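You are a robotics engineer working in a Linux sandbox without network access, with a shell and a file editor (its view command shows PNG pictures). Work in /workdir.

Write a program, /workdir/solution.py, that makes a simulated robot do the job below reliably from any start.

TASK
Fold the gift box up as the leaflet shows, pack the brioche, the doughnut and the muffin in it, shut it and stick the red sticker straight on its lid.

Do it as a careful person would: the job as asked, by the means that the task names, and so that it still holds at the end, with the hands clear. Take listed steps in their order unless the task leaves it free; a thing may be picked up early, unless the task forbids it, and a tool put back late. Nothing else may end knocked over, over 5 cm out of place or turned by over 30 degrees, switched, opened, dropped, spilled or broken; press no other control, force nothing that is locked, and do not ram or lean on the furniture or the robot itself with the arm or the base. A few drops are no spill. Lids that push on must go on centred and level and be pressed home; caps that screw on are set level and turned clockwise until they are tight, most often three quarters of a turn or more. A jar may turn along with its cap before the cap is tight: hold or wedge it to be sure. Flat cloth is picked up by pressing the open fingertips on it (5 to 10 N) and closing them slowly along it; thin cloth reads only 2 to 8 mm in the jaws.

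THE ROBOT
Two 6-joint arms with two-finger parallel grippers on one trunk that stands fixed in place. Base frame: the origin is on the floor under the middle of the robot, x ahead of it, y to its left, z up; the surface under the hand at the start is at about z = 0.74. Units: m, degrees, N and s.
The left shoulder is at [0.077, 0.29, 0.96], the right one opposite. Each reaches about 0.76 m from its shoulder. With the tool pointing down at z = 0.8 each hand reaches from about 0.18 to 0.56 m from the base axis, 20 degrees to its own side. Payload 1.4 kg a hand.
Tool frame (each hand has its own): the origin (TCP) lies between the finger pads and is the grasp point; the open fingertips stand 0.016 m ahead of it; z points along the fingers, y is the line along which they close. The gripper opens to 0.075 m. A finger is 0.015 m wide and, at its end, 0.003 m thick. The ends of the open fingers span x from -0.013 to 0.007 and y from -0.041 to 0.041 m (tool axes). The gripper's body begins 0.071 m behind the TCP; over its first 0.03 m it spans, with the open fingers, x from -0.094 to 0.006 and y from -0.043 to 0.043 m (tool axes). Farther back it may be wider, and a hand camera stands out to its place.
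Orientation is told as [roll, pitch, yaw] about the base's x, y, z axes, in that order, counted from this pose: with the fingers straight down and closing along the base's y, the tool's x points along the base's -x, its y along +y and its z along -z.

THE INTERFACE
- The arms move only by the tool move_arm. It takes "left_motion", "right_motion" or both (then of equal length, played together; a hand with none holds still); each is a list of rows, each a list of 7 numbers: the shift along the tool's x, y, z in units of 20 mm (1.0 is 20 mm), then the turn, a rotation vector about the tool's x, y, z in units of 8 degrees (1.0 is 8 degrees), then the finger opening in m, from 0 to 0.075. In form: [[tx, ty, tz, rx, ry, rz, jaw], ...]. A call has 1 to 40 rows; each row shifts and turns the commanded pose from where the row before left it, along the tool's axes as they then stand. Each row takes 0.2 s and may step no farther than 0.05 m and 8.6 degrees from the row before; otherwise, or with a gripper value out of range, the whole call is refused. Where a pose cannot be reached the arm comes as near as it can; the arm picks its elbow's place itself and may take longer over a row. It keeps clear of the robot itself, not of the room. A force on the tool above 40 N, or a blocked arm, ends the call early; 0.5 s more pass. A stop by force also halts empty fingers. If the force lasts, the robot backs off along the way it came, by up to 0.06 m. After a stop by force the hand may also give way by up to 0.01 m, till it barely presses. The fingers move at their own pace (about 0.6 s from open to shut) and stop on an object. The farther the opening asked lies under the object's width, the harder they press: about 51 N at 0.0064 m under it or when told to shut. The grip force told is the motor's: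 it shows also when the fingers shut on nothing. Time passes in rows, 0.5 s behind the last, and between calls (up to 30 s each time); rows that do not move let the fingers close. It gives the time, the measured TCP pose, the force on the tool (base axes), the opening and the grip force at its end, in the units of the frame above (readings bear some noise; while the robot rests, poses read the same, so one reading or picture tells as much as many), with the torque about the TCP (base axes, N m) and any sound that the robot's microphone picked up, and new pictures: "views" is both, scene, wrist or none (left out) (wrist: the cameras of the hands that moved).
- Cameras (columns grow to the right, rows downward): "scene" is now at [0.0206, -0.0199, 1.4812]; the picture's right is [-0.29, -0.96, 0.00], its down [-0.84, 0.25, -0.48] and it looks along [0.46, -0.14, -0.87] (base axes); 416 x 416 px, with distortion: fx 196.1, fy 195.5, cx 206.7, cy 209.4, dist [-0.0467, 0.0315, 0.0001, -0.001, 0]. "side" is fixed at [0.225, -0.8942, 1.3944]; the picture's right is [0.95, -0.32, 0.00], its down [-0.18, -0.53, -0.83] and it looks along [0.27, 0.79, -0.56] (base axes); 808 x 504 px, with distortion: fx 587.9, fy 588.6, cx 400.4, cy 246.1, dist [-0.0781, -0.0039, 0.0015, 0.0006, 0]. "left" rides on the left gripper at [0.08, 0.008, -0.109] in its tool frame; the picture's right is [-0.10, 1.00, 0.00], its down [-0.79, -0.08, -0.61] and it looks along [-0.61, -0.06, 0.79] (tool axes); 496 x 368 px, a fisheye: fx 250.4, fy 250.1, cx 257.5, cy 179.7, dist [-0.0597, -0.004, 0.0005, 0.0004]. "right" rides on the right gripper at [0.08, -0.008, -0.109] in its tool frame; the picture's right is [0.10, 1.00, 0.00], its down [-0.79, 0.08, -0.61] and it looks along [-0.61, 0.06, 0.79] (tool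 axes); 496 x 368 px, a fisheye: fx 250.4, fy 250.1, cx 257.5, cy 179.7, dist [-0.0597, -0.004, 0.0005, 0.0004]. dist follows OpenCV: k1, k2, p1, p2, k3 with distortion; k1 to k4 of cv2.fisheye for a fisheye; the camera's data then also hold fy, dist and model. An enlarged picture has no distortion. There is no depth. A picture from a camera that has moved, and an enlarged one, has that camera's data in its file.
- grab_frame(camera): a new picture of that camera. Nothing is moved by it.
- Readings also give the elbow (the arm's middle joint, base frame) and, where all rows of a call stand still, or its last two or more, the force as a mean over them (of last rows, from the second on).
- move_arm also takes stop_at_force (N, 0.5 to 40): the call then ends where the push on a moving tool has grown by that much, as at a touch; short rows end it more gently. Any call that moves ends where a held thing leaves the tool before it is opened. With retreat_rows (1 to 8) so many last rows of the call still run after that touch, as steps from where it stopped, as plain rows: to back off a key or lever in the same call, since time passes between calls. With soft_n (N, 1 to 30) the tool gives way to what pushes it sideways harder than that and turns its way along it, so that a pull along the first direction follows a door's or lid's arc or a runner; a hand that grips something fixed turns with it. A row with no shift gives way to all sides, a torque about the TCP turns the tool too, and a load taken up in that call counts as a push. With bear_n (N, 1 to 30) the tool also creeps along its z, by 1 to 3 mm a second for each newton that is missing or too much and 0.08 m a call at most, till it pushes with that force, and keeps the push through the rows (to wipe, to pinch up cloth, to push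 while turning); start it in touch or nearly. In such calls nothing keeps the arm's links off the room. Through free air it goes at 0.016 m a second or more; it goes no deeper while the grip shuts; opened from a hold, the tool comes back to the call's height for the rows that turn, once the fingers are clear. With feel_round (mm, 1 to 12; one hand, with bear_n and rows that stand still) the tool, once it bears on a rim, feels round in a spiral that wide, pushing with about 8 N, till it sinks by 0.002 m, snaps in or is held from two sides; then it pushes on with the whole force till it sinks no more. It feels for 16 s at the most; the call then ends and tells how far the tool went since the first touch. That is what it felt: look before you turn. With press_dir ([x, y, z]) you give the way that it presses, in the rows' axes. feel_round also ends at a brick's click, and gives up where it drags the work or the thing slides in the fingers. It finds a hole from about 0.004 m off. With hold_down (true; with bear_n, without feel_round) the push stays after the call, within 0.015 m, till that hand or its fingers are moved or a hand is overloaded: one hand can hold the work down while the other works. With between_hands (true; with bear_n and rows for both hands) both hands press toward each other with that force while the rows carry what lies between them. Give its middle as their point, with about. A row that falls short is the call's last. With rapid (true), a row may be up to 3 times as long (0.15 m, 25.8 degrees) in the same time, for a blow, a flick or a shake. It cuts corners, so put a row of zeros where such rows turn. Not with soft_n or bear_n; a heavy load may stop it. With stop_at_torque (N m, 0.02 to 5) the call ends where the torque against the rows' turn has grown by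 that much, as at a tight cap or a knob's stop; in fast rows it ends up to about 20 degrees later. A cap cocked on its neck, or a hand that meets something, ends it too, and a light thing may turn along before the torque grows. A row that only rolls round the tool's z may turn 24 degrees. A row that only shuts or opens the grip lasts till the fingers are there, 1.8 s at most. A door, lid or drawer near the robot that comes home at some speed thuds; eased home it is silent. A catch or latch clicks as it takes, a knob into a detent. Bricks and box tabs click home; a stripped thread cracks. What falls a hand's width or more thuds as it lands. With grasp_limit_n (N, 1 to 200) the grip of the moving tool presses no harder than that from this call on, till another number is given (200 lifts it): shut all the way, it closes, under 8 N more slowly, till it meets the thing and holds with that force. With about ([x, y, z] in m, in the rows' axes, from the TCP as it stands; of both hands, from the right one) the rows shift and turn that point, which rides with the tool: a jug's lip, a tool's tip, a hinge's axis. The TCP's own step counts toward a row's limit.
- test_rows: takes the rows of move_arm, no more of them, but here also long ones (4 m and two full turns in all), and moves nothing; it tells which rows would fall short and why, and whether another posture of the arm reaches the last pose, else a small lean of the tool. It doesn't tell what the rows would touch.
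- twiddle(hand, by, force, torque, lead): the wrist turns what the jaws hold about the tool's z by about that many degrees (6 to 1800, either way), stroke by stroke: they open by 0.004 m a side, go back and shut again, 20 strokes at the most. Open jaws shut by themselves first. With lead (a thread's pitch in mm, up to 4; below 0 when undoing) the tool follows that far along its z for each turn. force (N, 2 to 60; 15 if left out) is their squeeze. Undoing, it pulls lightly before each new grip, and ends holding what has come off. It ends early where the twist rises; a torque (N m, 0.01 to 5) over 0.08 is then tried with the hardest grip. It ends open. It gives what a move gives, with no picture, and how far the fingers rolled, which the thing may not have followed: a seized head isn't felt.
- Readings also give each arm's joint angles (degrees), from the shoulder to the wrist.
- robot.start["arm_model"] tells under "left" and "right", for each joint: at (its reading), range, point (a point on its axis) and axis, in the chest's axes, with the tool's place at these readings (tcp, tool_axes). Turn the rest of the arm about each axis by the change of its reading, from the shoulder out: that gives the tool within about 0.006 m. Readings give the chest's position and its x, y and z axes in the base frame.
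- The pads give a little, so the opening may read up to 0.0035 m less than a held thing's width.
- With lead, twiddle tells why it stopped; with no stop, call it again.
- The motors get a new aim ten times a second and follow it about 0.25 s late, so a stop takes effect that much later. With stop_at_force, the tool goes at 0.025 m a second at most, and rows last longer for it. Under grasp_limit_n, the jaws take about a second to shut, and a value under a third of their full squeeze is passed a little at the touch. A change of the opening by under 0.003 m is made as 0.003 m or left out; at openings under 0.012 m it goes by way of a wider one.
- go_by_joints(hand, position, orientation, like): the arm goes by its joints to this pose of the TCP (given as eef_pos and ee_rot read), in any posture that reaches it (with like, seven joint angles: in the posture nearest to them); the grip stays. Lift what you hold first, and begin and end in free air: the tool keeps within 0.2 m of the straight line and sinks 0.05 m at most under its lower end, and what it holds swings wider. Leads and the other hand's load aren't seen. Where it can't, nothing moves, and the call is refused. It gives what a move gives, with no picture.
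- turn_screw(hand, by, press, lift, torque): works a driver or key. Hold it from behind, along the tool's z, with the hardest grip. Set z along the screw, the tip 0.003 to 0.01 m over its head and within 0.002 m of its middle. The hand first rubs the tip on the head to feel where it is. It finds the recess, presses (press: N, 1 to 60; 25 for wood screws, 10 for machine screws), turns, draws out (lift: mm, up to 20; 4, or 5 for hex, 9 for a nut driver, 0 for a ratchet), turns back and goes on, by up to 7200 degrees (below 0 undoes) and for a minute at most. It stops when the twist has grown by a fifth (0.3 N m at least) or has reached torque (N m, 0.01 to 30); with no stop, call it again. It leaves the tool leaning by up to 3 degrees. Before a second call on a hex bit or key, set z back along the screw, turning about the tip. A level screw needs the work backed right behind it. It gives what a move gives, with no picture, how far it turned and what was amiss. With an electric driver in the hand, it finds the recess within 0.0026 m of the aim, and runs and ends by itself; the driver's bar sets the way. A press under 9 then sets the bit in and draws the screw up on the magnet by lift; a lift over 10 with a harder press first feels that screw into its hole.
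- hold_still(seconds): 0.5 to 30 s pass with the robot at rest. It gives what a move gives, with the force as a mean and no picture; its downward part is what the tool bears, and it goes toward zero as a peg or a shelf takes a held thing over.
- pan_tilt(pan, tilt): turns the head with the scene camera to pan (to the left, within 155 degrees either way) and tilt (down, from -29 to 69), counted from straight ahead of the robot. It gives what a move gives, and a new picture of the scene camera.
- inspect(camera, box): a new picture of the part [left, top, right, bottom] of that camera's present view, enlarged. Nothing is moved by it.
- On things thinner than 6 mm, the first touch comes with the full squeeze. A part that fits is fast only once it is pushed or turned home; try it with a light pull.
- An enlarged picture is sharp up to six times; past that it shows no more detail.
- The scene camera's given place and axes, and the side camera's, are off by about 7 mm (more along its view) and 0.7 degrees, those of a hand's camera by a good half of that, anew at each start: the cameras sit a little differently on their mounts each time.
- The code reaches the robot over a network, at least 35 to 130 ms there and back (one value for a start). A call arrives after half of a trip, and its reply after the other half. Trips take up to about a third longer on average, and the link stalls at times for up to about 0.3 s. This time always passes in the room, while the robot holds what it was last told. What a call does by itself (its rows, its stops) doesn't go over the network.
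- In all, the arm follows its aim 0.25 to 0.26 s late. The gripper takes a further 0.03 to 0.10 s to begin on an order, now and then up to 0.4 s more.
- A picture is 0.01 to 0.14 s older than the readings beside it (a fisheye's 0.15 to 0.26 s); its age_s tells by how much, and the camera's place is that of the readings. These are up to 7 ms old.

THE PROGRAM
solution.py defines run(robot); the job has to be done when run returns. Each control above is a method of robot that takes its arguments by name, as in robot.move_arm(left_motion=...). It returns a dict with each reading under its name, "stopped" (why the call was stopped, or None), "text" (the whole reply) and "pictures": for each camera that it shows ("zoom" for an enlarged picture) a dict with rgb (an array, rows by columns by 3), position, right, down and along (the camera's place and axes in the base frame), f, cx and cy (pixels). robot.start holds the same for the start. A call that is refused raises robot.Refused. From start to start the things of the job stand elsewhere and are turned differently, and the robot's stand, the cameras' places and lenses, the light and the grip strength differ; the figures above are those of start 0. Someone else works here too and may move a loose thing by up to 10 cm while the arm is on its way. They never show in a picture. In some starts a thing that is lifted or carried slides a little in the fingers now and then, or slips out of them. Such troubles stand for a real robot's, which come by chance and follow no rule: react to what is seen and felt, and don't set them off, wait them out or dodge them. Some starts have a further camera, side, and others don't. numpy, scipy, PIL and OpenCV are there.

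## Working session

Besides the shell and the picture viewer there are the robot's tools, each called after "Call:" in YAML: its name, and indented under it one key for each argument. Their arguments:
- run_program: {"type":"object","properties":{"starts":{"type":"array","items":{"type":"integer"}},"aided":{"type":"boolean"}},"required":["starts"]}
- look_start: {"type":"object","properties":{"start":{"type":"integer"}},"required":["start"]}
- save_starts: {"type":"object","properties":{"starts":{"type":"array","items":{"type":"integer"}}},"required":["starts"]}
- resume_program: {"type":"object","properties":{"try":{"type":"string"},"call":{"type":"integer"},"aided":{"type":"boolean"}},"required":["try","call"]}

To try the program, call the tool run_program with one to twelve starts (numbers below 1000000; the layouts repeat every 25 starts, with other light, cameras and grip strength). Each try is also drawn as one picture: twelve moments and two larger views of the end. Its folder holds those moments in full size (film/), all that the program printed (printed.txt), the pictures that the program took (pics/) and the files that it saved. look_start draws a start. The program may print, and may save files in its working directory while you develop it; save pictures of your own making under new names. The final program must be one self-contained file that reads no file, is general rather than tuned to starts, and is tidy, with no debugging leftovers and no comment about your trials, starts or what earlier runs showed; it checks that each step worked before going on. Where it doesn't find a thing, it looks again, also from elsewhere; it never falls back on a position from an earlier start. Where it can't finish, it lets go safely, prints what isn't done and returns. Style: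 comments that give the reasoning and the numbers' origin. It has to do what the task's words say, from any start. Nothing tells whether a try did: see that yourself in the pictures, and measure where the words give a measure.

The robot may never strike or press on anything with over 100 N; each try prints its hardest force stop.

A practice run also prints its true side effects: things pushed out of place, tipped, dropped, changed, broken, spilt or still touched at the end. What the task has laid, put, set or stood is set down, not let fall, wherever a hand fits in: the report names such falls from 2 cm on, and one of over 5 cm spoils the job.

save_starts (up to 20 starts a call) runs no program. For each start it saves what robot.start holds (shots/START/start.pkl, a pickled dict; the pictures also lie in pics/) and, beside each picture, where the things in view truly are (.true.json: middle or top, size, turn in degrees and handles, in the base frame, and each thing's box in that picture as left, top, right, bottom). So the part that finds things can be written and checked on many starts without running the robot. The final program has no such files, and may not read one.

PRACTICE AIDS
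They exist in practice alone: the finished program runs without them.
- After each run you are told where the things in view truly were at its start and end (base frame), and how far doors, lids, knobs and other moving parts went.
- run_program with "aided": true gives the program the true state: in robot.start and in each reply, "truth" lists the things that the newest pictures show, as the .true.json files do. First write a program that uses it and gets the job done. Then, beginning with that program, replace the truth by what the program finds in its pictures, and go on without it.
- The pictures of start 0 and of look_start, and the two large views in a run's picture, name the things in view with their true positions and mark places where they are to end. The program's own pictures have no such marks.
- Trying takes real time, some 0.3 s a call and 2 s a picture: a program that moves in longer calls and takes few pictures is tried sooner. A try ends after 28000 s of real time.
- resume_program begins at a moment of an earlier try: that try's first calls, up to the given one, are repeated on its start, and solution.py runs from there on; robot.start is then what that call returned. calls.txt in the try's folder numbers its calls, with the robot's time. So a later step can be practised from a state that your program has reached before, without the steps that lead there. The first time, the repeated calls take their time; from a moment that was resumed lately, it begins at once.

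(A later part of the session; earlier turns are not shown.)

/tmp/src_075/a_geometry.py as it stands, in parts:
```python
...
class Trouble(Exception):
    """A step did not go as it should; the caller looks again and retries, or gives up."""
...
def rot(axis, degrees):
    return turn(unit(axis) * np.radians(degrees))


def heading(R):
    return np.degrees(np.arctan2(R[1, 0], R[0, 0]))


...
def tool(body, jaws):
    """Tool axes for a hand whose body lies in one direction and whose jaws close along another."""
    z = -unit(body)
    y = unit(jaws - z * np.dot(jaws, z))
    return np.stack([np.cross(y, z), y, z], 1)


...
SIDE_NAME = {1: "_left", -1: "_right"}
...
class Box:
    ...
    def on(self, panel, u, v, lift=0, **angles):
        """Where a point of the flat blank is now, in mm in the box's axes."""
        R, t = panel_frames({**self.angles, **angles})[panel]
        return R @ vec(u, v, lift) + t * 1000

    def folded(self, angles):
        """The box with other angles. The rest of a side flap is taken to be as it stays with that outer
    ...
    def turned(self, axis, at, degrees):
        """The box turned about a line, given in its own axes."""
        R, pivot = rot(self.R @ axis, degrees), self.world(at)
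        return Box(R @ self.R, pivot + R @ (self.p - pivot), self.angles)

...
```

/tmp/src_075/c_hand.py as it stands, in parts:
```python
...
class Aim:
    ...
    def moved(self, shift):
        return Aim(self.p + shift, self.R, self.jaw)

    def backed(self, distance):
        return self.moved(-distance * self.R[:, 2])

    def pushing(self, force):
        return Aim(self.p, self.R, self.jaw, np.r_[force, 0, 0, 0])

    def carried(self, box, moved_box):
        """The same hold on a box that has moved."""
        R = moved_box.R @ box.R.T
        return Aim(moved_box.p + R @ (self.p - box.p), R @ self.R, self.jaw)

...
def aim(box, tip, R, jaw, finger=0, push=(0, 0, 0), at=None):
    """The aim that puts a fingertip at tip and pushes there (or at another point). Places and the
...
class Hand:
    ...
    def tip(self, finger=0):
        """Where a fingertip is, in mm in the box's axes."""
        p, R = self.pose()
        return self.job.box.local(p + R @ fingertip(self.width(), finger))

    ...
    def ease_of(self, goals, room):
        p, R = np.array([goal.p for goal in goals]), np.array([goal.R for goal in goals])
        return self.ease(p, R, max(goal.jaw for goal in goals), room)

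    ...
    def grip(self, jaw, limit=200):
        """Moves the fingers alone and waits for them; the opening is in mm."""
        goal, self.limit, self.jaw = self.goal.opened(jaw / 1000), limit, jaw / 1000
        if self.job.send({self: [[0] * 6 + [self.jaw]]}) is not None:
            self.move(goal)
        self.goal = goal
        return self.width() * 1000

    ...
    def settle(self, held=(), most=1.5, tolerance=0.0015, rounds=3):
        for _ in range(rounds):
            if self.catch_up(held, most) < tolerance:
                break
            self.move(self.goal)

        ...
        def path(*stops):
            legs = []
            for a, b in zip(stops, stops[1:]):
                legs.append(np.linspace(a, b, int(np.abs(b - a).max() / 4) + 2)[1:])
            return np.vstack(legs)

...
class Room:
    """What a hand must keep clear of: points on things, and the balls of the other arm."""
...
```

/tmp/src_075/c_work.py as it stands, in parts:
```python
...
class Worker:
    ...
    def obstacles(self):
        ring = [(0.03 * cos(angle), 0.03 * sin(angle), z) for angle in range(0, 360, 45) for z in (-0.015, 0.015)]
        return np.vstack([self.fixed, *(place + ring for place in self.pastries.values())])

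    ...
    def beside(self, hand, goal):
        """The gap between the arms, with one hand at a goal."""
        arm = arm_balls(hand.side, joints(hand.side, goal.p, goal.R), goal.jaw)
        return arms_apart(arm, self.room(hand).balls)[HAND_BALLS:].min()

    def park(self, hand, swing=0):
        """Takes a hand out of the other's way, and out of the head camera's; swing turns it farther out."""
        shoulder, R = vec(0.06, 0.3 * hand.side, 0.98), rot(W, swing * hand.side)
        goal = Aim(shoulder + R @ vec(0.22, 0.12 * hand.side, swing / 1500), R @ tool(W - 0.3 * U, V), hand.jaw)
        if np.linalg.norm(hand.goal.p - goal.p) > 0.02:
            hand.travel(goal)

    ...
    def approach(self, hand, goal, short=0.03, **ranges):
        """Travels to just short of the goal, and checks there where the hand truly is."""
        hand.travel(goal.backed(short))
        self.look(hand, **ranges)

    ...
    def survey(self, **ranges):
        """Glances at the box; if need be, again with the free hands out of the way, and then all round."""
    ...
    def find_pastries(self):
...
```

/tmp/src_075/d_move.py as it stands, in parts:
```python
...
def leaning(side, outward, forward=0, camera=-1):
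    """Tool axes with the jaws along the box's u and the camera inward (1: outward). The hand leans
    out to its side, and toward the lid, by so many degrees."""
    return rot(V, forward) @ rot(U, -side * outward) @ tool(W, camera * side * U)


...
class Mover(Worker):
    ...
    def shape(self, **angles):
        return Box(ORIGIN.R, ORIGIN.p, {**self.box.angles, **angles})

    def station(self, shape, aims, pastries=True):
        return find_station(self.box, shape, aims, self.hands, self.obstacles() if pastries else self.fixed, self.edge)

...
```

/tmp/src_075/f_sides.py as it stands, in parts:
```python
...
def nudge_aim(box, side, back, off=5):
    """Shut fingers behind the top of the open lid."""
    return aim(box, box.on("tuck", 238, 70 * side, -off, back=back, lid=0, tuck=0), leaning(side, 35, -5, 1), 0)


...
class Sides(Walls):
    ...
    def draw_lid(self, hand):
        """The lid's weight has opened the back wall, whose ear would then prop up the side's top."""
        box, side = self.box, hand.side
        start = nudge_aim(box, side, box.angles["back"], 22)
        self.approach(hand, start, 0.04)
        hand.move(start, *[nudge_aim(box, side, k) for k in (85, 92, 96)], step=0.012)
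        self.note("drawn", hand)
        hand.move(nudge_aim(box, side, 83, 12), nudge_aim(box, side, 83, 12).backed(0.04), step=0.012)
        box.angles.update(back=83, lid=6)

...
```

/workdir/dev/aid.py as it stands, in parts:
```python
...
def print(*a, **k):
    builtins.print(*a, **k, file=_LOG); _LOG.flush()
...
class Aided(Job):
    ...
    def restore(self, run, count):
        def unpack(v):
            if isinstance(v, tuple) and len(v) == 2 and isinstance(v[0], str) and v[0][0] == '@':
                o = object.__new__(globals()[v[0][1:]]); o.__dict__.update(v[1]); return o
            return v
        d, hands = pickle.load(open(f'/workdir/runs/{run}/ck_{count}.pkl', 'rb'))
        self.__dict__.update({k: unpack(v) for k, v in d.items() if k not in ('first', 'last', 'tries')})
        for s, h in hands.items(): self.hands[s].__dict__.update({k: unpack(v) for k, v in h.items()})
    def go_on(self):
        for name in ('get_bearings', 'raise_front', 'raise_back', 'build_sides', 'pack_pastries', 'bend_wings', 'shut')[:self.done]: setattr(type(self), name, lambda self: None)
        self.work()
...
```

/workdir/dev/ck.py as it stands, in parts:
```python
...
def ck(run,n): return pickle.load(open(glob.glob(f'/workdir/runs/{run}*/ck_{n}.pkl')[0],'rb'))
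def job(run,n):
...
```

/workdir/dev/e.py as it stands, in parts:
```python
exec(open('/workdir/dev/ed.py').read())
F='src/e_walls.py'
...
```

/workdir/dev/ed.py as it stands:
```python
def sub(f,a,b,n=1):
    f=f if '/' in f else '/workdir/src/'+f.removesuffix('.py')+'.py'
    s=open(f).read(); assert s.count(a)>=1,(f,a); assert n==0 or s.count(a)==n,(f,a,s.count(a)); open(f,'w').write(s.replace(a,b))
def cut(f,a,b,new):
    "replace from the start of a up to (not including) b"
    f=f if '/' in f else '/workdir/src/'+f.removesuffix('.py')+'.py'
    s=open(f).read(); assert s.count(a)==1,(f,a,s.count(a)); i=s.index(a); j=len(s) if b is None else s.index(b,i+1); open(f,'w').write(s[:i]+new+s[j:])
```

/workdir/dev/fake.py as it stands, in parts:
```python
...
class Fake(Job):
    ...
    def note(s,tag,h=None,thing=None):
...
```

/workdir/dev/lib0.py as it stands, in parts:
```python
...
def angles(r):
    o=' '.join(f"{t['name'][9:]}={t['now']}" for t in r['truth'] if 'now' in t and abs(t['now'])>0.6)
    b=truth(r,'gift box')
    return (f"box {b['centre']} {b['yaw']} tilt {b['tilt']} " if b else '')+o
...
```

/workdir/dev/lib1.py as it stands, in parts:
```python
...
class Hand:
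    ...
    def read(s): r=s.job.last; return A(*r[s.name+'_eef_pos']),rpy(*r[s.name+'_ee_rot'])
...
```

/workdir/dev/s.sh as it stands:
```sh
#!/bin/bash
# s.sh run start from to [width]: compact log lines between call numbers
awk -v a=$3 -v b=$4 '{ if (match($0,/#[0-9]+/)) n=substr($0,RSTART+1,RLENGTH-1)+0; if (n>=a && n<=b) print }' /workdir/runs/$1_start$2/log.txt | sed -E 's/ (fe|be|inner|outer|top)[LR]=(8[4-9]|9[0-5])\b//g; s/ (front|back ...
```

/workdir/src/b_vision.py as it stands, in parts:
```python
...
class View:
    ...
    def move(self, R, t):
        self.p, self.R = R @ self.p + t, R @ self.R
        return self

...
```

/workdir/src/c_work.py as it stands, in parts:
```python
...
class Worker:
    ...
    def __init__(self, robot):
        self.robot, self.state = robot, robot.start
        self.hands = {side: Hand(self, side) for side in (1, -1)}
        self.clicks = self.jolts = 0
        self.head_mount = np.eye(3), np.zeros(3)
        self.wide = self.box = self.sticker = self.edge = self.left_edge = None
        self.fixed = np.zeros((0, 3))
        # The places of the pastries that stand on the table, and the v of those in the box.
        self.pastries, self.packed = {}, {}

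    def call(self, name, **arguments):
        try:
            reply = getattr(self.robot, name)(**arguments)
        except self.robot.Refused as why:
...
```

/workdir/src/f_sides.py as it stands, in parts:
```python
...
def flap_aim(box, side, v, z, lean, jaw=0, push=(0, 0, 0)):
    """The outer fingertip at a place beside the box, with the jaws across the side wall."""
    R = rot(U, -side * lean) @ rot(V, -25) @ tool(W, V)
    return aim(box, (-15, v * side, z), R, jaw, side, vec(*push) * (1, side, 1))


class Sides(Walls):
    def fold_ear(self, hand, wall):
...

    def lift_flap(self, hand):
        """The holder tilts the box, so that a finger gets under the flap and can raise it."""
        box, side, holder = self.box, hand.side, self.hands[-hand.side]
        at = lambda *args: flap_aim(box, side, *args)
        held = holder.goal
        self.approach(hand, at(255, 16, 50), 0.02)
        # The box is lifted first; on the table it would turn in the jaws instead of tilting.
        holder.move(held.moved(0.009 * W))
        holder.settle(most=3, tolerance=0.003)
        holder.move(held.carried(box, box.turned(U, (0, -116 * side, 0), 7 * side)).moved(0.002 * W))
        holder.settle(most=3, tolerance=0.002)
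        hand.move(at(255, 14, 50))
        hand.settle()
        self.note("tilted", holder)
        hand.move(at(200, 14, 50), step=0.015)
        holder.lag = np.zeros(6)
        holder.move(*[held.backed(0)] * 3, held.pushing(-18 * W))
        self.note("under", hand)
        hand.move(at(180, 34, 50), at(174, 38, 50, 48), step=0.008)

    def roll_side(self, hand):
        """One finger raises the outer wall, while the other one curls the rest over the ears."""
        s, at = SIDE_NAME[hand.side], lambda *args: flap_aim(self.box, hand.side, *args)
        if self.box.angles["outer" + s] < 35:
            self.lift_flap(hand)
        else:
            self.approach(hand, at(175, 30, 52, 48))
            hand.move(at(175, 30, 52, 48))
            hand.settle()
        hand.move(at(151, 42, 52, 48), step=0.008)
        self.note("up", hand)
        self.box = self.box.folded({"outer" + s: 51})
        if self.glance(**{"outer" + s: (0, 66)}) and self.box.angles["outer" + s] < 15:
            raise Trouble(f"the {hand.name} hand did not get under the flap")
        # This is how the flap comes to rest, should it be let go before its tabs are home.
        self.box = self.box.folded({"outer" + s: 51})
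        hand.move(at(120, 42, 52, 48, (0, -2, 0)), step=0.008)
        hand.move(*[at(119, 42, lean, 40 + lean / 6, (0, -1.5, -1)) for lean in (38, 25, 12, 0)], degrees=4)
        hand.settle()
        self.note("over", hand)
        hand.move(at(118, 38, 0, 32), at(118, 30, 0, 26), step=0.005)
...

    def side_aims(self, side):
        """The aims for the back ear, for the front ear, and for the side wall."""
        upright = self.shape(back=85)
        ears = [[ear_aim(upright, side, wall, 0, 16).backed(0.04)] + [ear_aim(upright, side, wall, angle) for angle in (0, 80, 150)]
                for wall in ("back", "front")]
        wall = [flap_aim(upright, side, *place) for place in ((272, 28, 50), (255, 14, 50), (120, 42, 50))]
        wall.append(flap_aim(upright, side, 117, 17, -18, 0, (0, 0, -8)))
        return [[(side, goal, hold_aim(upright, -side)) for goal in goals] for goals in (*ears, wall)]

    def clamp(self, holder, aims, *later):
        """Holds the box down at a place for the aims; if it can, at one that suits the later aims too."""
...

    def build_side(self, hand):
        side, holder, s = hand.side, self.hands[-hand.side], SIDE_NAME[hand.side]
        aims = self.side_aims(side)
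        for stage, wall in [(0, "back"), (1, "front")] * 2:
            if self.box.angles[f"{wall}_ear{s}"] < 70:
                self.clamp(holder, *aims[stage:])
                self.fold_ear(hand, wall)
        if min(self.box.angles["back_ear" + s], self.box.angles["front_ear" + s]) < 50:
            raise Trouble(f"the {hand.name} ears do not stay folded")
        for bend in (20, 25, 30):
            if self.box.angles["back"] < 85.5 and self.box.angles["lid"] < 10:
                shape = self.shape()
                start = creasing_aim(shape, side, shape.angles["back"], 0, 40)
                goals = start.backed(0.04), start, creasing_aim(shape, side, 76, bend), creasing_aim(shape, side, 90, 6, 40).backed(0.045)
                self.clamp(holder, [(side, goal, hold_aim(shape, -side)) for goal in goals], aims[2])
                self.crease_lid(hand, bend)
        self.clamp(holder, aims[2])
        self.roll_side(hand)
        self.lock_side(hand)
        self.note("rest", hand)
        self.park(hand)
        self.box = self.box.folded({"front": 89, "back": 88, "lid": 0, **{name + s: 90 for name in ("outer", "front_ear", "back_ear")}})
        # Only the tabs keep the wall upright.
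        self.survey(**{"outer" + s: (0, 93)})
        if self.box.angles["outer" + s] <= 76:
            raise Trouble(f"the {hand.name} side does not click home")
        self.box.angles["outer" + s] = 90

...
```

Call:
resume_program:
  try: "075_start8"
  call: 170
  aided: true

```text
start 8: the program ran to its end; ended at 396 s after 25 calls; force stops 0; side effects: none; picture: runs/079_start8/film.png
truly, at the start (base frame, m): gift box middle [0.447, -0.003, 0.741], turned -161.0 degrees; brioche middle [0.295, 0.245, 0.757]; gift box inside top [0.449, -0.007, 0.742], turned -161.0 degrees; doughnut middle [0.386, 0.246, 0.758]; muffin middle [0.475, 0.242, 0.758]; red sticker middle [0.474, -0.385, 0.815], turned -127.0 degrees; gift box front wall middle [0.421, 0.072, 0.741], turned to 0.0 degrees (shut 90.0, open 0.0); label feeder middle [0.512, -0.414, 0.777], turned -127.0 degrees; cocoa bun packet middle [0.355, -0.69, 0.819], turned -90.0 degrees; gift box left front ear middle [0.55, 0.115, 0.741], turned to -0.0 degrees (shut 90.0, open 0.0); gift box right front ear middle [0.293, 0.027, 0.741], turned to -0.0 degrees (shut 90.0, open 0.0); sugared bun packet middle [0.445, -0.69, 0.819], turned -85.0 degrees; gift box right lid wing middle [0.378, -0.196, 0.741], turned to 0.0 degrees (shut 90.0, open 0.0); green label clip middle [0.26, -0.745, 0.777], turned -90.0 degrees; gift box left outer wall middle [0.583, 0.044, 0.741], turned to 0.0 degrees (shut 90.0, open 0.0); gift box right outer wall middle [0.311, -0.05, 0.741], turned to 0.0 degrees (shut 90.0, open 0.0)
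truly, at the end (base frame, m): gift box middle [0.431, -0.1, 0.793], turned -59.0 degrees; brioche middle [0.295, 0.245, 0.757]; gift box inside top [0.433, -0.099, 0.789], turned -59.0 degrees; doughnut middle [0.386, 0.246, 0.758]; muffin middle [0.475, 0.242, 0.758]; red sticker middle [0.474, -0.385, 0.815], turned -127.0 degrees; gift box left front ear middle [0.363, 0.018, 0.87], turned to 0.0 degrees (shut 90.0, open 0.0); gift box left outer wall middle [0.357, 0.024, 0.793], turned to -0.8 degrees (shut 90.0, open 0.0); gift box left wall top middle [0.341, 0.049, 0.793], turned to -0.1 degrees (shut 90.0, open 0.0); gift box left inner wall middle [0.326, 0.075, 0.793], turned to -0.0 degrees (shut 90.0, open 0.0); gift box left back ear middle [0.388, 0.033, 0.741], turned to 0.5 degrees (shut 90.0, open 0.0); gift box front wall middle [0.433, -0.099, 0.871], turned to 19.5 degrees (shut 90.0, open 0.0); gift box left lid wing middle [0.463, 0.068, 0.742], turned to 1.2 degrees (shut 90.0, open 0.0); gift box back wall middle [0.46, -0.083, 0.741], turned to 84.9 degrees (shut 90.0, open 0.0); gift box lid middle [0.527, -0.043, 0.741], turned to 0.2 degrees (shut 90.0, open 0.0); gift box tuck flap middle [0.592, -0.004, 0.742], turned to 0.4 degrees (shut 90.0, open 0.0)
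truly, parts that move: gift box front wall turns from 90 (shut) to 0 (open) degrees: 0 at the start, -1.1 to 126.6 on the way, 19.5 at the end; gift box left front ear turns from 90 (shut) to 0 (open) degrees: -0 at the start, -2 to 2.1 on the way, 0 at the end; gift box right front ear turns from 90 (shut) to 0 (open) degrees: -0 at the start, -0 to 0.8 on the way, 0.8 at the end; gift box right lid wing turns from 90 (shut) to 0 (open) degrees: 0 at the start, 0 to 1.8 on the way, 1.4 at the end; gift box left outer wall turns from 90 (shut) to 0 (open) degrees: 0 at the start, -4.7 to 1.2 on the way, -0.8 at the end; gift box right outer wall turns from 90 (shut) to 0 (open) degrees: 0 at the start, 0 to 2.4 on the way, 0.6 at the end; gift box tuck flap turns from 90 (shut) to 0 (open) degrees: -0 at the start, -0 to 0.4 on the way, 0.4 at the end; gift box right back ear turns from 90 (shut) to 0 (open) degrees: 0 at the start, 0 to 1.6 on the way, 1.4 at the end
```

```bash
cd /workdir; cut -c1-150 runs/079_start8/log.txt | sed -E 's/ +/ /g'
```

```text
#170 277s held 0 err[7 -2 10] w=1.5 F[2 0 10] box[94 0 36] 1 t151 back=142 lid=8
#172 280s open err[-3 -2 7] w=60.1 F[0 0 0] box[30 2 53] 0 t84 front=20 back=84
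#173 286s later err[-3 -2 7] w=60.1 F[0 0 0] box[30 2 53] 0 t84 front=20 back=84
#178 301s held 10 err[4 0 6] w=1.5 F[1 0 11] box[96 1 35] 0 t151 back=143 lid=8 outerL=-5
#180 305s open err[-1 3 -3] w=60.3 F[0 0 0] box[41 0 53] 1 t85 front=20 back=85
#181 310s later err[-1 3 -3] w=60.3 F[0 0 1] box[41 0 53] 1 t85 front=20 back=85
#185 344s held 30 err[0 1 5] w=1.5 F[-2 2 12] box[93 -3 35] 0 t152 back=143 lid=8 beL=-3
#187 347s open err[-1 3 -5] w=59.6 F[0 -1 -1] box[41 -3 53] 1 t85 front=20 back=85
#188 353s later err[-1 3 -5] w=59.6 F[-1 0 0] box[41 -3 53] 1 t85 front=20 back=85
#192 388s held 30 err[0 1 5] w=1.5 F[-1 1 11] box[94 -4 36] 0 t151 back=143 lid=8 beL=-3
#194 391s open err[-1 4 -5] w=59.6 F[0 0 0] box[42 -2 53] 1 t85 front=20 back=85
#195 396s later err[-1 4 -5] w=59.6 F[0 0 0] box[42 -2 53] 1 t85 front=20 back=85
== END #195 396s real 197s front=20 back=85
```

```bash
cd /workdir; for d in runs/075_start{1,3,6,7,8,11,13,15,17,22} runs/072_start{2,9,14,16,20,24}; do echo -n "${d#runs/}: "; awk '/ drawn /{on=1} on{print} / squeezed /{if(on)exit}' $d/log.txt | grep -E ' (carried|drawn|tilted|under|up|over|low|squeezed) ' | sed -E 's/^#[0-9]+ [0-9]+s (\w{1,4})\w* .* back=([0-9]+).*/\1 \2/' | tr '\n' ' '; echo; done; dev/s.sh 075 1 430 460 170; dev/s.sh 075 8 300 322 170
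```

```text
075_start1: draw 92 carr 78 tilt 77 unde 77 up 77 over 77 low 77 sque 78 
075_start3: draw 92 tilt 80 unde 80 up 80 over 80 low 81 sque 81 
075_start6: draw 92 tilt 80 unde 80 up 80 over 80 low 80 sque 81 
075_start7: draw 92 carr 81 tilt 80 unde 80 up 80 over 81 low 81 sque 82 
075_start8: draw 92 carr 82 tilt 80 unde 79 up 79 over 80 low 80 sque 80 
075_start11: draw 92 tilt 80 unde 79 up 79 over 80 low 80 sque 80 
075_start13: draw 92 carr 82 tilt 81 unde 80 up 79 over 80 low 80 sque 81 
075_start15: draw 92 carr 82 tilt 80 unde 80 up 79 over 80 low 80 sque 80 
075_start17: draw 92 carr 82 tilt 80 unde 80 up 80 over 81 low 81 sque 82 
075_start22: draw 92 tilt 80 unde 80 up 80 over 81 low 81 sque 82 
072_start2: draw 92 tilt 81 unde 81 up 81 over 81 low 81 sque 81 
072_start9: draw 92 tilt 80 unde 80 up 80 over 80 low 81 sque 81 
072_start14: draw 92 carr 82 tilt 81 unde 81 up 80 over 82 low 83 sque 83 
072_start16: draw 92 carr 82 tilt 80 unde 80 up 80 over 80 low 81 sque 82 
072_start20: draw 92 carr 82 tilt 80 unde 80 up 80 over 81 low 81 sque 82 
072_start24: draw 88 tilt 79 unde 79 up 78 over 78 low 78 sque 78 
430 drawn err[7 0 1] w=0.0 F[4 -2 1] box[0 0 1] -1 front=87 back=92 lid=3 feR=-4
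431 station [ 414. -100.] -30 cost 5.5 free 5.5 
436 carried [ 414. -100.] -30 err[4 7 6] w=1.1 F[0 0 0] box[2 11 8] -1 t3 front=84 back=78 feR=-4
447 tilted err[2 0 0] w=1.1 F[-1 0 2] box[1 0 19] -1 t7 front=87 back=77 feR=-4 topR=4
449 under err[-3 4 -7] w=0.0 F[1 1 0] box[2 0 1] -1 front=87 back=77 innerL=7 outerL=13 topL=7 feR=-4
451 up err[-2 3 -9] w=47.9 F[1 1 0] box[2 0 1] -1 front=87 back=77 innerL=3 topL=6 feR=-4
#452 survey share 0.77 sd [0.5 0.4 2.7] moved [2 -1 -1] off[5 14] 0.8 outerL=63(84)
457 over err[-1 0 -3] w=38.4 F[-1 0 1] box[-1 1 1] -1 front=87 back=77 innerL=70 topL=59 feR=-4
459 low err[10 1 9] w=26.2 F[0 0 1] box[-1 1 1] -1 front=87 back=77 innerL=102 topL=52 feR=-4
460 squeezed err[10 8 8] w=5.3 F[-1 1 3] box[-1 1 1] -1 front=87 back=78 innerL=125 topL=55 feR=-4
301 station [399.9 -83.2] -31 cost 0.2 free 0.0 
306 holding err[1 2 0] w=1.1 F[0 -1 0] box[1 0 1] -0 front=87 back=80 innerL=69 outerL=52 topL=41
315 up err[0 0 -4] w=48.4 F[0 0 -1] box[0 0 1] 0 front=87 back=80 innerL=69 outerL=52 topL=41
321 over err[-1 -2 -2] w=38.7 F[-1 1 0] box[0 0 1] 0 front=86 back=79 innerL=78 topL=48
```

```bash
cd /workdir; grep -n -i 'click' runs/075_start8/log.txt | cut -c1-140 | head; grep -h -B1 -A1 'heard' runs/075_start{3,11,17,22}/log.txt | grep -v -E 'rocked|^--' | cut -c1-120 | head -30; cat runs/075_start8/printed.txt | tail -5 | cut -c1-200
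```

```text
87:Trying to build the side walls: the left side does not click home.
113:Trying to build the side walls: the left side does not click home.
140:Trying to build the side walls: the left side does not click home.
#373   !! ['heard: click, click']
#466   !! ['heard: click, click']
#305   !! ['heard: click, click']
#400   !! ['heard: click, click']
#416   !! ['heard: click, click']
#386   !! ['heard: click, click']
#465   !! ['heard: click, click']
```

```bash
cd /workdir; cp /tmp/src_075/f_sides.py src/f_sides.py; python3 - <<'E'
exec(open('dev/ed.py').read())
cut('f_sides','    def lift_flap','    def side_aims','''    def lift_flap(self, hand):
        """The holder tilts the box, so that a finger gets under the flat flap and can bend it up a little."""
        box, side, holder = self.box, hand.side, self.hands[-hand.side]
        at = lambda *args: flap_aim(box, side, *args)
        held, name = holder.goal, "outer" + SIDE_NAME[side]
        self.approach(hand, at(255, 16, 50), 0.02)
        # The box is lifted first; on the table it would turn in the jaws instead of tilting.
        holder.move(held.moved(0.009 * W))
        holder.settle(most=3, tolerance=0.003)
        holder.move(held.carried(box, box.turned(U, (0, -116 * side, 0), 7 * side)).moved(0.002 * W))
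        holder.settle(most=3, tolerance=0.002)
        hand.move(at(255, 14, 50))
        hand.settle()
        self.note("tilted", holder)
        hand.move(at(200, 14, 50), step=0.015)
        holder.lag = np.zeros(6)
        holder.move(*[held.backed(0)] * 3, held.pushing(-18 * W))
        hand.move(at(180, 34, 50), at(165, 40, 50), step=0.008)
        self.note("under", hand)
        hand.move(at(200, 20, 50), at(265, 22, 50), step=0.015)
        box.angles[name] = 24
        self.park(hand)
        self.survey(**{name: (0, 34)})
        self.note(f"lifted {self.box.angles[name]:.0f}", hand)

    def roll_side(self, hand):
        """One finger raises the outer wall, while the other one curls the rest over the ears."""
        name, at = "outer" + SIDE_NAME[hand.side], lambda *args: flap_aim(self.box, hand.side, *args)
        way = [at(175, 30, 52, 48)]
        if self.box.angles[name] <= 35:
            way = [at(255, 14, 50), at(200, 14, 50), at(180, 34, 50), at(174, 38, 50, 48)]
        self.approach(hand, way[0], 0.025)
        hand.move(way[0])
        hand.settle()
        hand.move(*way, at(151, 42, 52, 48), step=0.008)
        self.note("up", hand)
        # This is how the flap comes to rest, should it be let go before its tabs are home.
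        self.box = self.box.folded({name: 51})
        hand.move(at(120, 42, 52, 48, (0, -2, 0)), step=0.008)
        hand.move(*[at(119, 42, lean, 40 + lean / 6, (0, -1.5, -1)) for lean in (38, 25, 12, 0)], degrees=4)
        hand.settle()
        self.note("over", hand)

    def lock_side(self, hand):
        """Squeezes the inner wall upright and rocks it inward. Tells whether both its tabs have clicked home."""
        at, clicks = lambda *args: flap_aim(self.box, hand.side, *args), self.clicks
        hand.move(at(118, 38, 0, 32), at(118, 30, 0, 26), step=0.005)
        for squeeze in (30, 50, 50):
            hand.move(at(118, 15, 0, 26), step=0.005)
            hand.grip(0, squeeze)
            self.note("squeezed", hand)
            _, v, z = np.abs(hand.tip())
            # The robot ends the rocking where the arms come too near each other.
            with suppress(Trouble):
                for lean in range(0, -26, -5):
                    goal = at(v - 2, z, lean, 0, (0, 0, -8))
                    if self.clicks < clicks + 2 and (lean > -15 or self.beside(hand, goal) > -0.01):
                        hand.move(goal, step=0.01)
                        self.note(f"rocked {lean} {self.beside(hand, goal) * 1000:.0f}", hand)
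            hand.move(hand.goal.backed(0))
            hand.grip(14)
            hand.move(at(118, z, 0, 20), step=0.005)
            if self.clicks >= clicks + 2:
                break
        hand.grip(26)
        hand.move(hand.goal.moved(0.07 * W))
        return self.clicks >= clicks + 2

''')
cut('f_sides','    def build_side(',None,'''    def prepare_side(self, hand):
        """Folds both ears in, and lifts the flap."""
        holder, s, aims = self.hands[-hand.side], SIDE_NAME[hand.side], self.side_aims(hand.side)
        for stage, wall in [(0, "back"), (1, "front")] * 2:
            if self.box.angles[f"{wall}_ear{s}"] < 70:
                self.clamp(holder, *aims[stage:])
                self.fold_ear(hand, wall)
        if min(self.box.angles["back_ear" + s], self.box.angles["front_ear" + s]) < 50:
            raise Trouble(f"the {hand.name} ears do not stay folded")
        for _ in range(3):
            self.clamp(holder, aims[2])
            self.lift_flap(hand)
            if self.box.angles["outer" + s] > 14:
                return
        raise Trouble(f"the {hand.name} hand does not get under the flap")

    def build_side(self, hand):
        side, holder, name = hand.side, self.hands[-hand.side], "outer" + SIDE_NAME[hand.side]
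        aims = self.side_aims(side)[2]
        if self.box.angles[name] <= 14:
            self.prepare_side(hand)
        # The back wall stays at 82 degrees at best, and any jolt lets it sink, so it is drawn up last of all.
        for least in (96, 81):
            if not self.locked and self.box.angles["back"] < least:
                start = nudge_aim(self.shape(), side, 76, 22)
                self.clamp(holder, [(side, start), (side, start.backed(0.04))], aims)
                self.draw_lid(hand)
            if not self.locked or least > 90:
                self.clamp(holder, aims)
        if self.box.angles[name] > 76:
            self.approach(hand, flap_aim(self.box, side, 118, 70, 0, 32))
        else:
            self.roll_side(hand)
        clicked = self.lock_side(hand)
        self.note("rest", hand)
        self.park(hand)
        self.box = self.box.folded({"front": 89, "back": 87 if clicked else 82, "lid": 0, name: 90})
        self.box.angles.update({wall + "_ear" + SIDE_NAME[side]: 90 for wall in ("front", "back")})
        # Only the tabs keep the wall upright.
        self.survey(**{name: (0, 93)})
        if self.box.angles[name] <= 76 or not clicked and self.goes[side] < 3:
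            raise Trouble(f"the {hand.name} side does not click home")
        self.box.angles[name] = 90
        self.locked.add(side)

    def build_sides(self):
        self.survey(**{"outer" + SIDE_NAME[side]: (0, 93) for side in self.hands.keys() - self.locked})
        self.find_pastries()
        # The side with more room comes first; without its flap, the box can be moved away from what crowds the other.
        # A side that has failed comes last, since the other one, once locked, keeps the back wall upright for it.
        cost = lambda side: (self.goes[side], self.station(self.shape(back=85), self.side_aims(side)[2])[1])
        for side in sorted(self.hands.keys() - self.locked, key=cost):
            self.goes[side] += 1
            self.build_side(self.hands[side])
''')
sub('f_sides','''        for least in (96, 81):
            if not self.locked and self.box.angles["back"] < least:
                start = nudge_aim(self.shape(), side, 76, 22)
                self.clamp(holder, [(side, start), (side, start.backed(0.04))], aims)
                self.draw_lid(hand)
            if not self.locked or least > 90:
                self.clamp(holder, aims)
''','''        start = nudge_aim(self.shape(), side, 76, 22)
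        for _ in range(2):
            if not self.locked:
                self.clamp(holder, [(side, start), (side, start.backed(0.04))], aims)
                self.draw_lid(hand)
            self.clamp(holder, aims)
            if self.locked or self.box.angles["back"] > 81:
                break
''')
sub('f_sides','box.angles.update(back=83, lid=6)','box.angles.update(back=83, lid=1)')
sub('c_work','''        self.pastries, self.packed = {}, {}

    def call''','''        self.pastries, self.packed = {}, {}
        # The sides whose tabs are home, and how often each side has been tried.
        self.locked, self.goes = set(), {1: 0, -1: 0}

    def call''')
E
cat > dev/x1.py <<'E'
def experiment(j, L, R):
    j.restore('075_start8', 231); j.last, j.tries = 3, 2
    j.go_on()
E
dev/mk.sh dev/x1.py; sed -n 110,204p src/g_lid.py
```

```text
                aims = [(side, goal, hold_aim(shape, -side)) for goal in goals]
                self.move_box(self.hands[-side], shape, aims + [(side, hold_aim(shape, side))])
                self.survey(lid=(-6, 15))
                self.bend_wing(self.hands[side])
        if min(self.box.angles["wing_left"], self.box.angles["wing_right"]) < 80:
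            raise Trouble("the lid's wings do not stay bent")

    def bend_tuck(self, hand):
        """Bends the tuck flap only half way: its spring against the front wall is all that keeps the lid shut."""
        box, side = self.box, hand.side
        self.approach(hand, tuck_aim(box, side, box.angles["tuck"], 50), 0.045)
        start = box.angles["tuck"]
        hand.move(tuck_aim(box, side, start, 50))
        hand.settle()
        self.pinch(hand)
        hand.move(*[tuck_aim(box, side, angle, press=6) for angle in np.linspace(start, 84, 11)])
        hand.settle()
        self.wait(3)
        self.note("bent", hand)
        hand.lag = np.zeros(6)
        hand.move(*[tuck_aim(box, side, angle, press=press) for angle, press in ((68, 5), (56, 3), (45, 0))])
        hand.grip(30)
        hand.move(hand.goal.backed(0.04))
        box.angles["tuck"] = 45
        self.park(hand)
        self.survey(tuck=(0, 80))

    def tuck_in(self, hand):
        """Brings the lid down with the tuck flap held in, while the other hand keeps the box from sliding away."""
        box, side, other = self.box, hand.side, self.hands[-hand.side]
        at = lambda *args, **more: tucking_aim(box, side, *args, **more)
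        stop = lambda *args: backstop_aim(box, -side, *args)
        self.approach(other, stop(14))
        other.move(stop(10), stop(3), step=0.015)
        other.settle()
        lid, tuck = box.angles["lid"], box.angles["tuck"]
        self.approach(hand, at(lid, tuck, off=10), 0.035, lid=(lid - 9, lid + 9), tuck=(30, 80))
        lid, tuck = box.angles["lid"], box.angles["tuck"]
        hand.move(at(lid, tuck, off=8))
        hand.settle()
        hand.move(*[at(angle, tuck + 12) for angle in np.linspace(lid, 48, 6)], step=0.015)
        other.move(stop(0))
        hand.settle()
        self.note("48", hand)
        # The flap's edge reaches the front wall's top at 56 degrees; by then it must be over 100 to pass inside.
        for lid, tuck in ((50, 76), (51, 92), (52, 103), (53, 108), (57, 108), (61, 108), (65, 108), (70, 106)):
            self.move({hand: [at(lid, tuck)], other: [stop(0, (tuck - 60) / 30)]}, step=0.008)
            self.note(f"{lid} {tuck}", hand)
            hand.catch_up(most=3)
            other.catch_up()
            if lid == 53:
                box.angles.update(lid=lid, tuck=tuck)
                self.look(hand, lid=(47, 59), tuck=(96, 114))
        # Under 62 degrees the flap would jump out over the wall, so the lid goes well down before the jaws open.
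        hand.lag, other.lag = np.zeros(6), np.zeros(6)
        self.move({hand: [lid_aim(box, side, 76, 3, 22, 36), lid_aim(box, side, 80, 3.5, 10, 42)], other: [stop(1), stop(2)]}, step=0.008)
        self.note("80", hand)
        self.press_lid(hand)
        other.move(stop(15), stop(15).backed(0.05))
        self.park(other)

    def press_lid(self, hand):
        """The longer the lid is held down, the less its crease pulls it open again."""
        box, side = self.box, hand.side
        hand.move(lid_aim(box, side, 83, 4), lid_aim(box, side, 90, 6), step=0.008)
        self.wait(6)
        self.note("90", hand)
        hand.move(lid_aim(box, side, 90).moved(0.06 * W), step=0.012)
        box.angles.update(lid=90, tuck=88)
        self.park(hand)

    def shut(self):
        # Seen edge-on, a tuck flap that has been bent might be taken for a flat one.
        self.survey(lid=(0, 93), tuck=(35 * (self.box.angles["tuck"] > 32), 100))
        if self.box.angles["lid"] > 86:
            return
        shape = self.shape(lid=0)
        side = self.best_side(shape, lambda side: shutting_aims(shape, side))
        # Under a lid that leans farther, no hand gets at the front wall.
        if self.box.angles["lid"] < 10:
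            self.move_box(self.holder(), shape, shutting_aims(shape, side))
            self.let_go(self.holder())
        for _ in range(2):
            if self.box.angles["tuck"] < 32:
                self.survey(lid=(-6, 15))
                self.bend_tuck(self.hands[side])
        if self.box.angles["lid"] < 72:
            self.tuck_in(self.hands[side])
        else:
            # Only a tuck flap that is inside keeps the lid so low.
            self.approach(self.hands[side], lid_aim(self.box, side, self.box.angles["lid"]))
            self.press_lid(self.hands[side])
        self.survey(lid=(30, 93))
        if self.box.angles["lid"] < 86:
            raise Trouble("the lid does not stay shut")
```

Call:
resume_program:
  try: "075_start8"
  call: 231
  aided: true

```text
start 8: the program ran to its end; ended at 659 s after 175 calls; force stops 0; side effects: gift box front is still touched; picture: runs/080_start8/film.png
truly, at the start (base frame, m): gift box middle [0.447, -0.003, 0.741], turned -161.0 degrees; brioche middle [0.295, 0.245, 0.757]; gift box inside top [0.449, -0.007, 0.742], turned -161.0 degrees; doughnut middle [0.386, 0.246, 0.758]; muffin middle [0.475, 0.242, 0.758]; red sticker middle [0.474, -0.385, 0.815], turned -127.0 degrees; gift box front wall middle [0.421, 0.072, 0.741], turned to 0.0 degrees (shut 90.0, open 0.0); label feeder middle [0.512, -0.414, 0.777], turned -127.0 degrees; cocoa bun packet middle [0.355, -0.69, 0.819], turned -90.0 degrees; gift box left front ear middle [0.55, 0.115, 0.741], turned to -0.0 degrees (shut 90.0, open 0.0); gift box right front ear middle [0.293, 0.027, 0.741], turned to -0.0 degrees (shut 90.0, open 0.0); sugared bun packet middle [0.445, -0.69, 0.819], turned -85.0 degrees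; gift box right lid wing middle [0.378, -0.196, 0.741], turned to 0.0 degrees (shut 90.0, open 0.0); green label clip middle [0.26, -0.745, 0.777], turned -90.0 degrees; gift box left outer wall middle [0.583, 0.044, 0.741], turned to 0.0 degrees (shut 90.0, open 0.0); gift box right outer wall middle [0.311, -0.05, 0.741], turned to 0.0 degrees (shut 90.0, open 0.0)
truly, at the end (base frame, m): gift box middle [0.527, 0.069, 0.742], turned -81.0 degrees; brioche middle [0.295, 0.245, 0.757]; gift box inside top [0.531, 0.07, 0.743], turned -81.0 degrees; doughnut middle [0.386, 0.246, 0.758]; muffin middle [0.475, 0.242, 0.758]; red sticker middle [0.474, -0.385, 0.815], turned -127.0 degrees; gift box left front ear middle [0.479, 0.176, 0.768], turned to 89.4 degrees (shut 90.0, open 0.0); gift box front wall middle [0.475, 0.061, 0.769], turned to 88.9 degrees (shut 90.0, open 0.0); gift box left inner wall middle [0.509, 0.178, 0.771], turned to 93.6 degrees (shut 90.0, open 0.0); gift box left wall top middle [0.507, 0.181, 0.798], turned to 85.6 degrees (shut 90.0, open 0.0); gift box left outer wall middle [0.508, 0.184, 0.77], turned to 89.5 degrees (shut 90.0, open 0.0); gift box left back ear middle [0.537, 0.186, 0.769], turned to 89.4 degrees (shut 90.0, open 0.0); gift box back wall middle [0.578, 0.077, 0.771], turned to 89.3 degrees (shut 90.0, open 0.0); gift box lid middle [0.577, 0.077, 0.85], turned to 0.7 degrees (shut 90.0, open 0.0); gift box left lid wing middle [0.556, 0.204, 0.852], turned to 1.2 degrees (shut 90.0, open 0.0); gift box right front ear middle [0.515, -0.048, 0.768], turned to 89.5 degrees (shut 90.0, open 0.0)
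truly, parts that move: gift box front wall turns from 90 (shut) to 0 (open) degrees: 0 at the start, 0 to 89 on the way, 88.9 at the end; gift box left front ear turns from 90 (shut) to 0 (open) degrees: -0 at the start, -0 to 102.3 on the way, 89.4 at the end; gift box right front ear turns from 90 (shut) to 0 (open) degrees: -0 at the start, -0.1 to 164.6 on the way, 89.5 at the end; gift box right lid wing turns from 90 (shut) to 0 (open) degrees: 0 at the start, 0 to 1.3 on the way, 1.2 at the end; gift box left outer wall turns from 90 (shut) to 0 (open) degrees: 0 at the start, 0 to 90.9 on the way, 89.5 at the end; gift box right outer wall turns from 90 (shut) to 0 (open) degrees: 0 at the start, 0 to 90.5 on the way, 89.6 at the end; gift box back wall turns from 90 (shut) to 0 (open) degrees: 74.1 at the start, 74 to 91.1 on the way, 89.3 at the end; gift box right wall top turns from 90 (shut) to 0 (open) degrees: -0 at the start, -0 to 103.6 on the way, 86.9 at the end
```

```bash
cd /workdir; dev/s.sh 080 8 232 999 150 | sed -E 's/ box\[[^]]*\] -?[0-9]+//; s/ F\[[^]]*\]//'
```

```text
233 station [402. -80.] -30 cost 5.4 free 5.3 
235 carried [402. -80.] -30 err[0 0 -1] w=1.1 front=87 back=74
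246 tilted err[0 -2 1] w=1.1 t7 front=86 back=74 topR=4
249 under err[1 1 -5] w=0.0 front=87 back=74 innerL=10 outerL=36 topL=10
252 lifted 16 err[3 1 -2] w=0.0 front=87 back=74 outerL=14
252 station [402. -80.] 0 cost 5.3 free 5.3 
253 carried [402. -80.] 0 err[0 -1 1] w=1.1 t1 front=85 back=74 outerL=14
258 drawn err[5 2 -1] w=0.0 t1 front=88 lid=4 outerL=14
259 station [402. -80.] -30 cost 5.4 free 5.2 
263 carried [402. -80.] -30 err[0 1 2] w=1.1 t1 front=85 back=81 outerL=14
270 up err[0 3 -8] w=48.2 front=87 back=80 innerL=3 topL=4
275 over err[0 -2 -1] w=39.2 front=87 back=81 innerL=46 topL=77
278 squeezed err[4 7 4] w=5.7 front=87 back=82 innerL=108 topL=72
279 rocked 0 60 err[3 3 -2] w=5.7 front=87 back=82 innerL=108 topL=72
280 rocked -5 43 err[3 2 -1] w=6.2 front=87 back=82 innerL=107 topL=74
281 rocked -10 26 err[3 2 -1] w=7.3 front=87 back=83 innerL=103 topL=77
282 rocked -15 10 err[3 3 -1] w=11.0 front=87 back=83
 click, click']
283 rocked -20 -4 err[3 4 0] w=13.6 front=87 back=83
288 rest err[0 9 -4] w=26.0 front=87 back=87
290 station [ 378. -180.] -22 cost 5.8 free 5.8 
#297 look left share 0.86 d [4 2 -2] [0 0 0] sd [0.7 0.6 1.1] front=93(87)
302 holding err[0 0 -1] w=1.1 front=87 back=87
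305 carried [ 378. -180.] -22 err[1 1 2] w=1.1 front=87 back=87
316 back_ear_right err[1 0 -1] w=0.0 t1 front=88 back=88 beR=155
320 station [ 414. -180.] -22 cost 4.6 free 4.6 
321 carried [ 414. -180.] -22 err[-1 -1 3] w=1.1 t1 front=88 back=88
#326 look right share 0.86 d [5 2 -5] [0 1 0] sd [0.7 1. 2. ] back=94(88)
332 front_ear_right err[1 1 0] w=0.0 t6 front=88 back=88 feR=152
336 station [522. 60.] 7 cost 12.0 free 9.8 
340 carried [522. 60.] 7 err[1 1 -2] w=1.1 t1 front=88 back=88
354 tilted err[0 -1 0] w=1.1 t7 front=88 back=88
357 under err[0 -4 -3] w=0.0 front=88 back=88 innerR=12 outerR=30 topR=16
360 lifted 13 err[3 1 1] w=0.0 front=88 back=88 outerR=11 topR=5
360 station [525.4 64.5] 8 cost 0.8 free 0.8 
373 tilted err[0 0 0] w=1.1 t7 front=88 back=88 outerR=11 topR=5
376 under err[-1 -2 -5] w=0.0 front=88 back=88 innerR=10 outerR=34 topR=13
379 lifted 15 err[6 1 1] w=0.0 front=88 back=88 outerR=13 topR=5
379 station [526. 64.7] 8 cost 0.6 free 0.6 
387 up err[1 -4 -9] w=47.7 front=88 back=88 innerR=3 outerR=83 topR=7
392 over err[1 2 -1] w=39.2 front=88 back=88 innerR=21 topR=104
395 squeezed err[5 -8 8] w=5.7 front=88 back=88 innerR=108 topR=73
396 rocked 0 88 err[4 -4 -1] w=5.7 front=88 back=88 innerR=108 topR=73
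397 rocked -5 69 err[4 -3 -1] w=6.2 front=88 back=88 innerR=106 topR=74
398 rocked -10 51 err[4 -4 -1] w=7.9 front=88 back=88 innerR=102 topR=79
 click, click']
399 rocked -15 34 err[4 -5 -1] w=11.0 front=88 back=88
404 rest err[0 -8 -8] w=25.7 t1 back=88
== #406 659s real 610s STEP 4 pack the pastries try 0
== END #406 659s real 610s
```

```bash
cd /workdir; cat dev/ck.py; for d in runs/075_start{1,3,6,7,8,11,13,15,17,22} runs/072_start{2,9,14,16,20,24}; do echo -n "${d#runs/} "; awk '/ drawn /{on=1} / tilted /{if(on){print $1; exit}}' $d/log.txt | tr -d '#'; done > /tmp/tilted.txt; cat > /tmp/t1.py <<'E'
import sys; sys.path.insert(0,'/workdir/dev')
exec(open('/workdir/dev/ck.py').read())
from itertools import product
jobs=[job(r,int(n)) for r,n in map(str.split,open('/tmp/tilted.txt'))]
def nudge(box, side, back, off, v, u, out, fwd, jaws):
    R = {'v': rot(U,-side*out)@rot(V,fwd)@tool(W,V), 'in': leaning(side,out,fwd,-1), 'out': leaning(side,out,fwd,1)}[jaws]
    return aim(box, box.on("tuck", u, v*side, -off, back=back, lid=0, tuck=0), R, 0)
print([ (j.box.p[:2]*1000).round().astype(int).tolist()+[round(heading(j.box.R))] for j in jobs])
for v,out,fwd,jaws in product((70,),(20,35,50),(-5,-15,-25),('v','in','out')):
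    row=[]
    for j in jobs:
        hand=[h for h in j.hands.values() if not h.holding][0]; s=hand.side
        g=[nudge(j.box,s,74,22,v,245,out,fwd,jaws), nudge(j.box,s,96,5,v,245,out,fwd,jaws)]; g.append(g[0].backed(.04))
        row.append(min(hand.ease_of(g,Room(j.obstacles())).min(), 1000*min(j.beside(hand,x) for x in g)))
    print(v,out,fwd,jaws,np.round(row).astype(int))
E
python3 /tmp/t1.py
```

```text
import sys,pickle,glob
sys.path.insert(0,'/workdir')
exec(''.join(open(f).read() for f in sorted(glob.glob('/workdir/src/[a-z]_*.py'))))
np.set_printoptions(precision=1,suppress=True,linewidth=200)
def ck(run,n): return pickle.load(open(glob.glob(f'/workdir/runs/{run}*/ck_{n}.pkl')[0],'rb'))
def job(run,n):
    def unpack(v):
        if isinstance(v,tuple) and len(v)==2 and isinstance(v[0],str) and v[0][0]=='@':
            o=object.__new__(globals()[v[0][1:]]); o.__dict__.update(v[1]); return o
        return v
    d,hands=ck(run,n); J=object.__new__(Job); J.__dict__.update({k:unpack(v) for k,v in d.items()}); J.hands={}; J.note=lambda *a:print('   ',a[0])
    for s,h in hands.items():
        H=object.__new__(Hand); H.__dict__.update({k:unpack(v) for k,v in h.items()}); H.job=J; J.hands[s]=H
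    return J
[[411, -98, -30], [355, 57, -16], [359, 78, -15], [349, -80, -30], [401, -81, -30], [394, -200, -7], [366, -138, -29], [404, -107, -29], [376, -79, -30], [377, 157, 0], [370, 158, -7], [364, 102, -7], [364, -59, -28], [461, 59, 22], [439, -2, 23], [418, 177, 7]]
70 20 -5 v [-167  -28  -27 -111 -152    5 -150 -163 -131    5    2   -9 -108 -171 -133  -19]
70 20 -5 in [-122   12   16  -66 -108   17 -102 -117  -87   16   14   13  -64 -125  -92   12]
70 20 -5 out [-131    9   14  -77 -116   15 -119 -129  -96   15   14   11  -74 -136  -96    8]
70 20 -15 v [-117   24   28  -62 -103   28 -101 -113  -82   28   27   25  -59 -121  -84   24]
70 20 -15 in [-77  32  35 -20 -63  34 -56 -72 -41  33  32  32 -22 -80 -47  33]
70 20 -15 out [-81  31  34 -28 -66  34 -70 -79 -46  33  32  31 -24 -86 -46  31]
70 20 -25 v [-69  45  48 -12 -54  47 -54 -66 -33  46  45  44 -19 -73 -34  45]
70 20 -25 in [-32  31  38  32 -18  38 -18 -28  24  40  43  33  27 -36   9  33]
70 20 -25 out [-32  43  37  31 -16  37 -23 -30  26  35  32  41  28 -37  18  41]
70 35 -5 v [-160  -21  -24 -102 -146    7 -136 -154 -124    6  -18    0 -101 -162 -130  -16]
70 35 -5 in [-120   12   14  -62 -108   16  -93 -113  -84   15   10   13  -61 -122  -94   13]
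70 35 -5 out [-125   11   13  -69 -111   15 -105 -120  -89   14   10   11  -67 -128  -94   11]
70 35 -15 v [-108   28   30  -50  -94   31  -84 -101  -72   30   26   28  -49 -110  -79   29]
70 35 -15 in [-81  31  31 -23 -69  32 -53 -74 -45  31  26  30 -23 -82 -56  32]
70 35 -15 out [-77  31  27 -21 -63  28 -57 -72 -42  26  22  30 -22 -80 -47  32]
70 35 -25 v [-58  50  51  11 -44  51 -37 -53 -21  50  46  49  -7 -61 -27  51]
70 35 -25 in [-42  37  44  27 -29  44 -18 -35  11  47  42  40  21 -44 -16  39]
70 35 -25 out [-29  35  27  34 -10  28 -16 -24  27  26  21  32  30 -32  13  33]
70 50 -5 v [-156  -21  -28  -97 -144    4 -125 -148 -120    3  -28   -2  -97 -157 -132  -12]
70 50 -5 in [-124    7    6  -64 -113   11  -90 -115  -88    9    1    7  -65 -124 -104    9]
70 50 -5 out [-124    7    6  -66 -112   10  -95 -116  -88    8    1    6  -66 -125 -102    8]
70 50 -15 v [ -99   31   30  -40  -88   32  -68  -91  -64   30   22   29  -41 -100  -76   33]
70 50 -15 in [-94  24  22 -34 -83  25 -59 -84 -58  23  15  22 -35 -93 -73  26]
70 50 -15 out [-81  24  15 -23 -69  16 -52 -73 -46  13   7  21 -23 -82 -57  23]
70 50 -25 v [-46  41  41  25 -33  41 -19 -39   5  40  36  40  18 -47 -19  43]
70 50 -25 in [-62  36  37   7 -52  38 -27 -52 -27  37  28  36 -13 -62 -43  38]
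70 50 -25 out [-38  23  15  26 -26  15 -14 -30  15  12   5  20  23 -38 -16  23]
```

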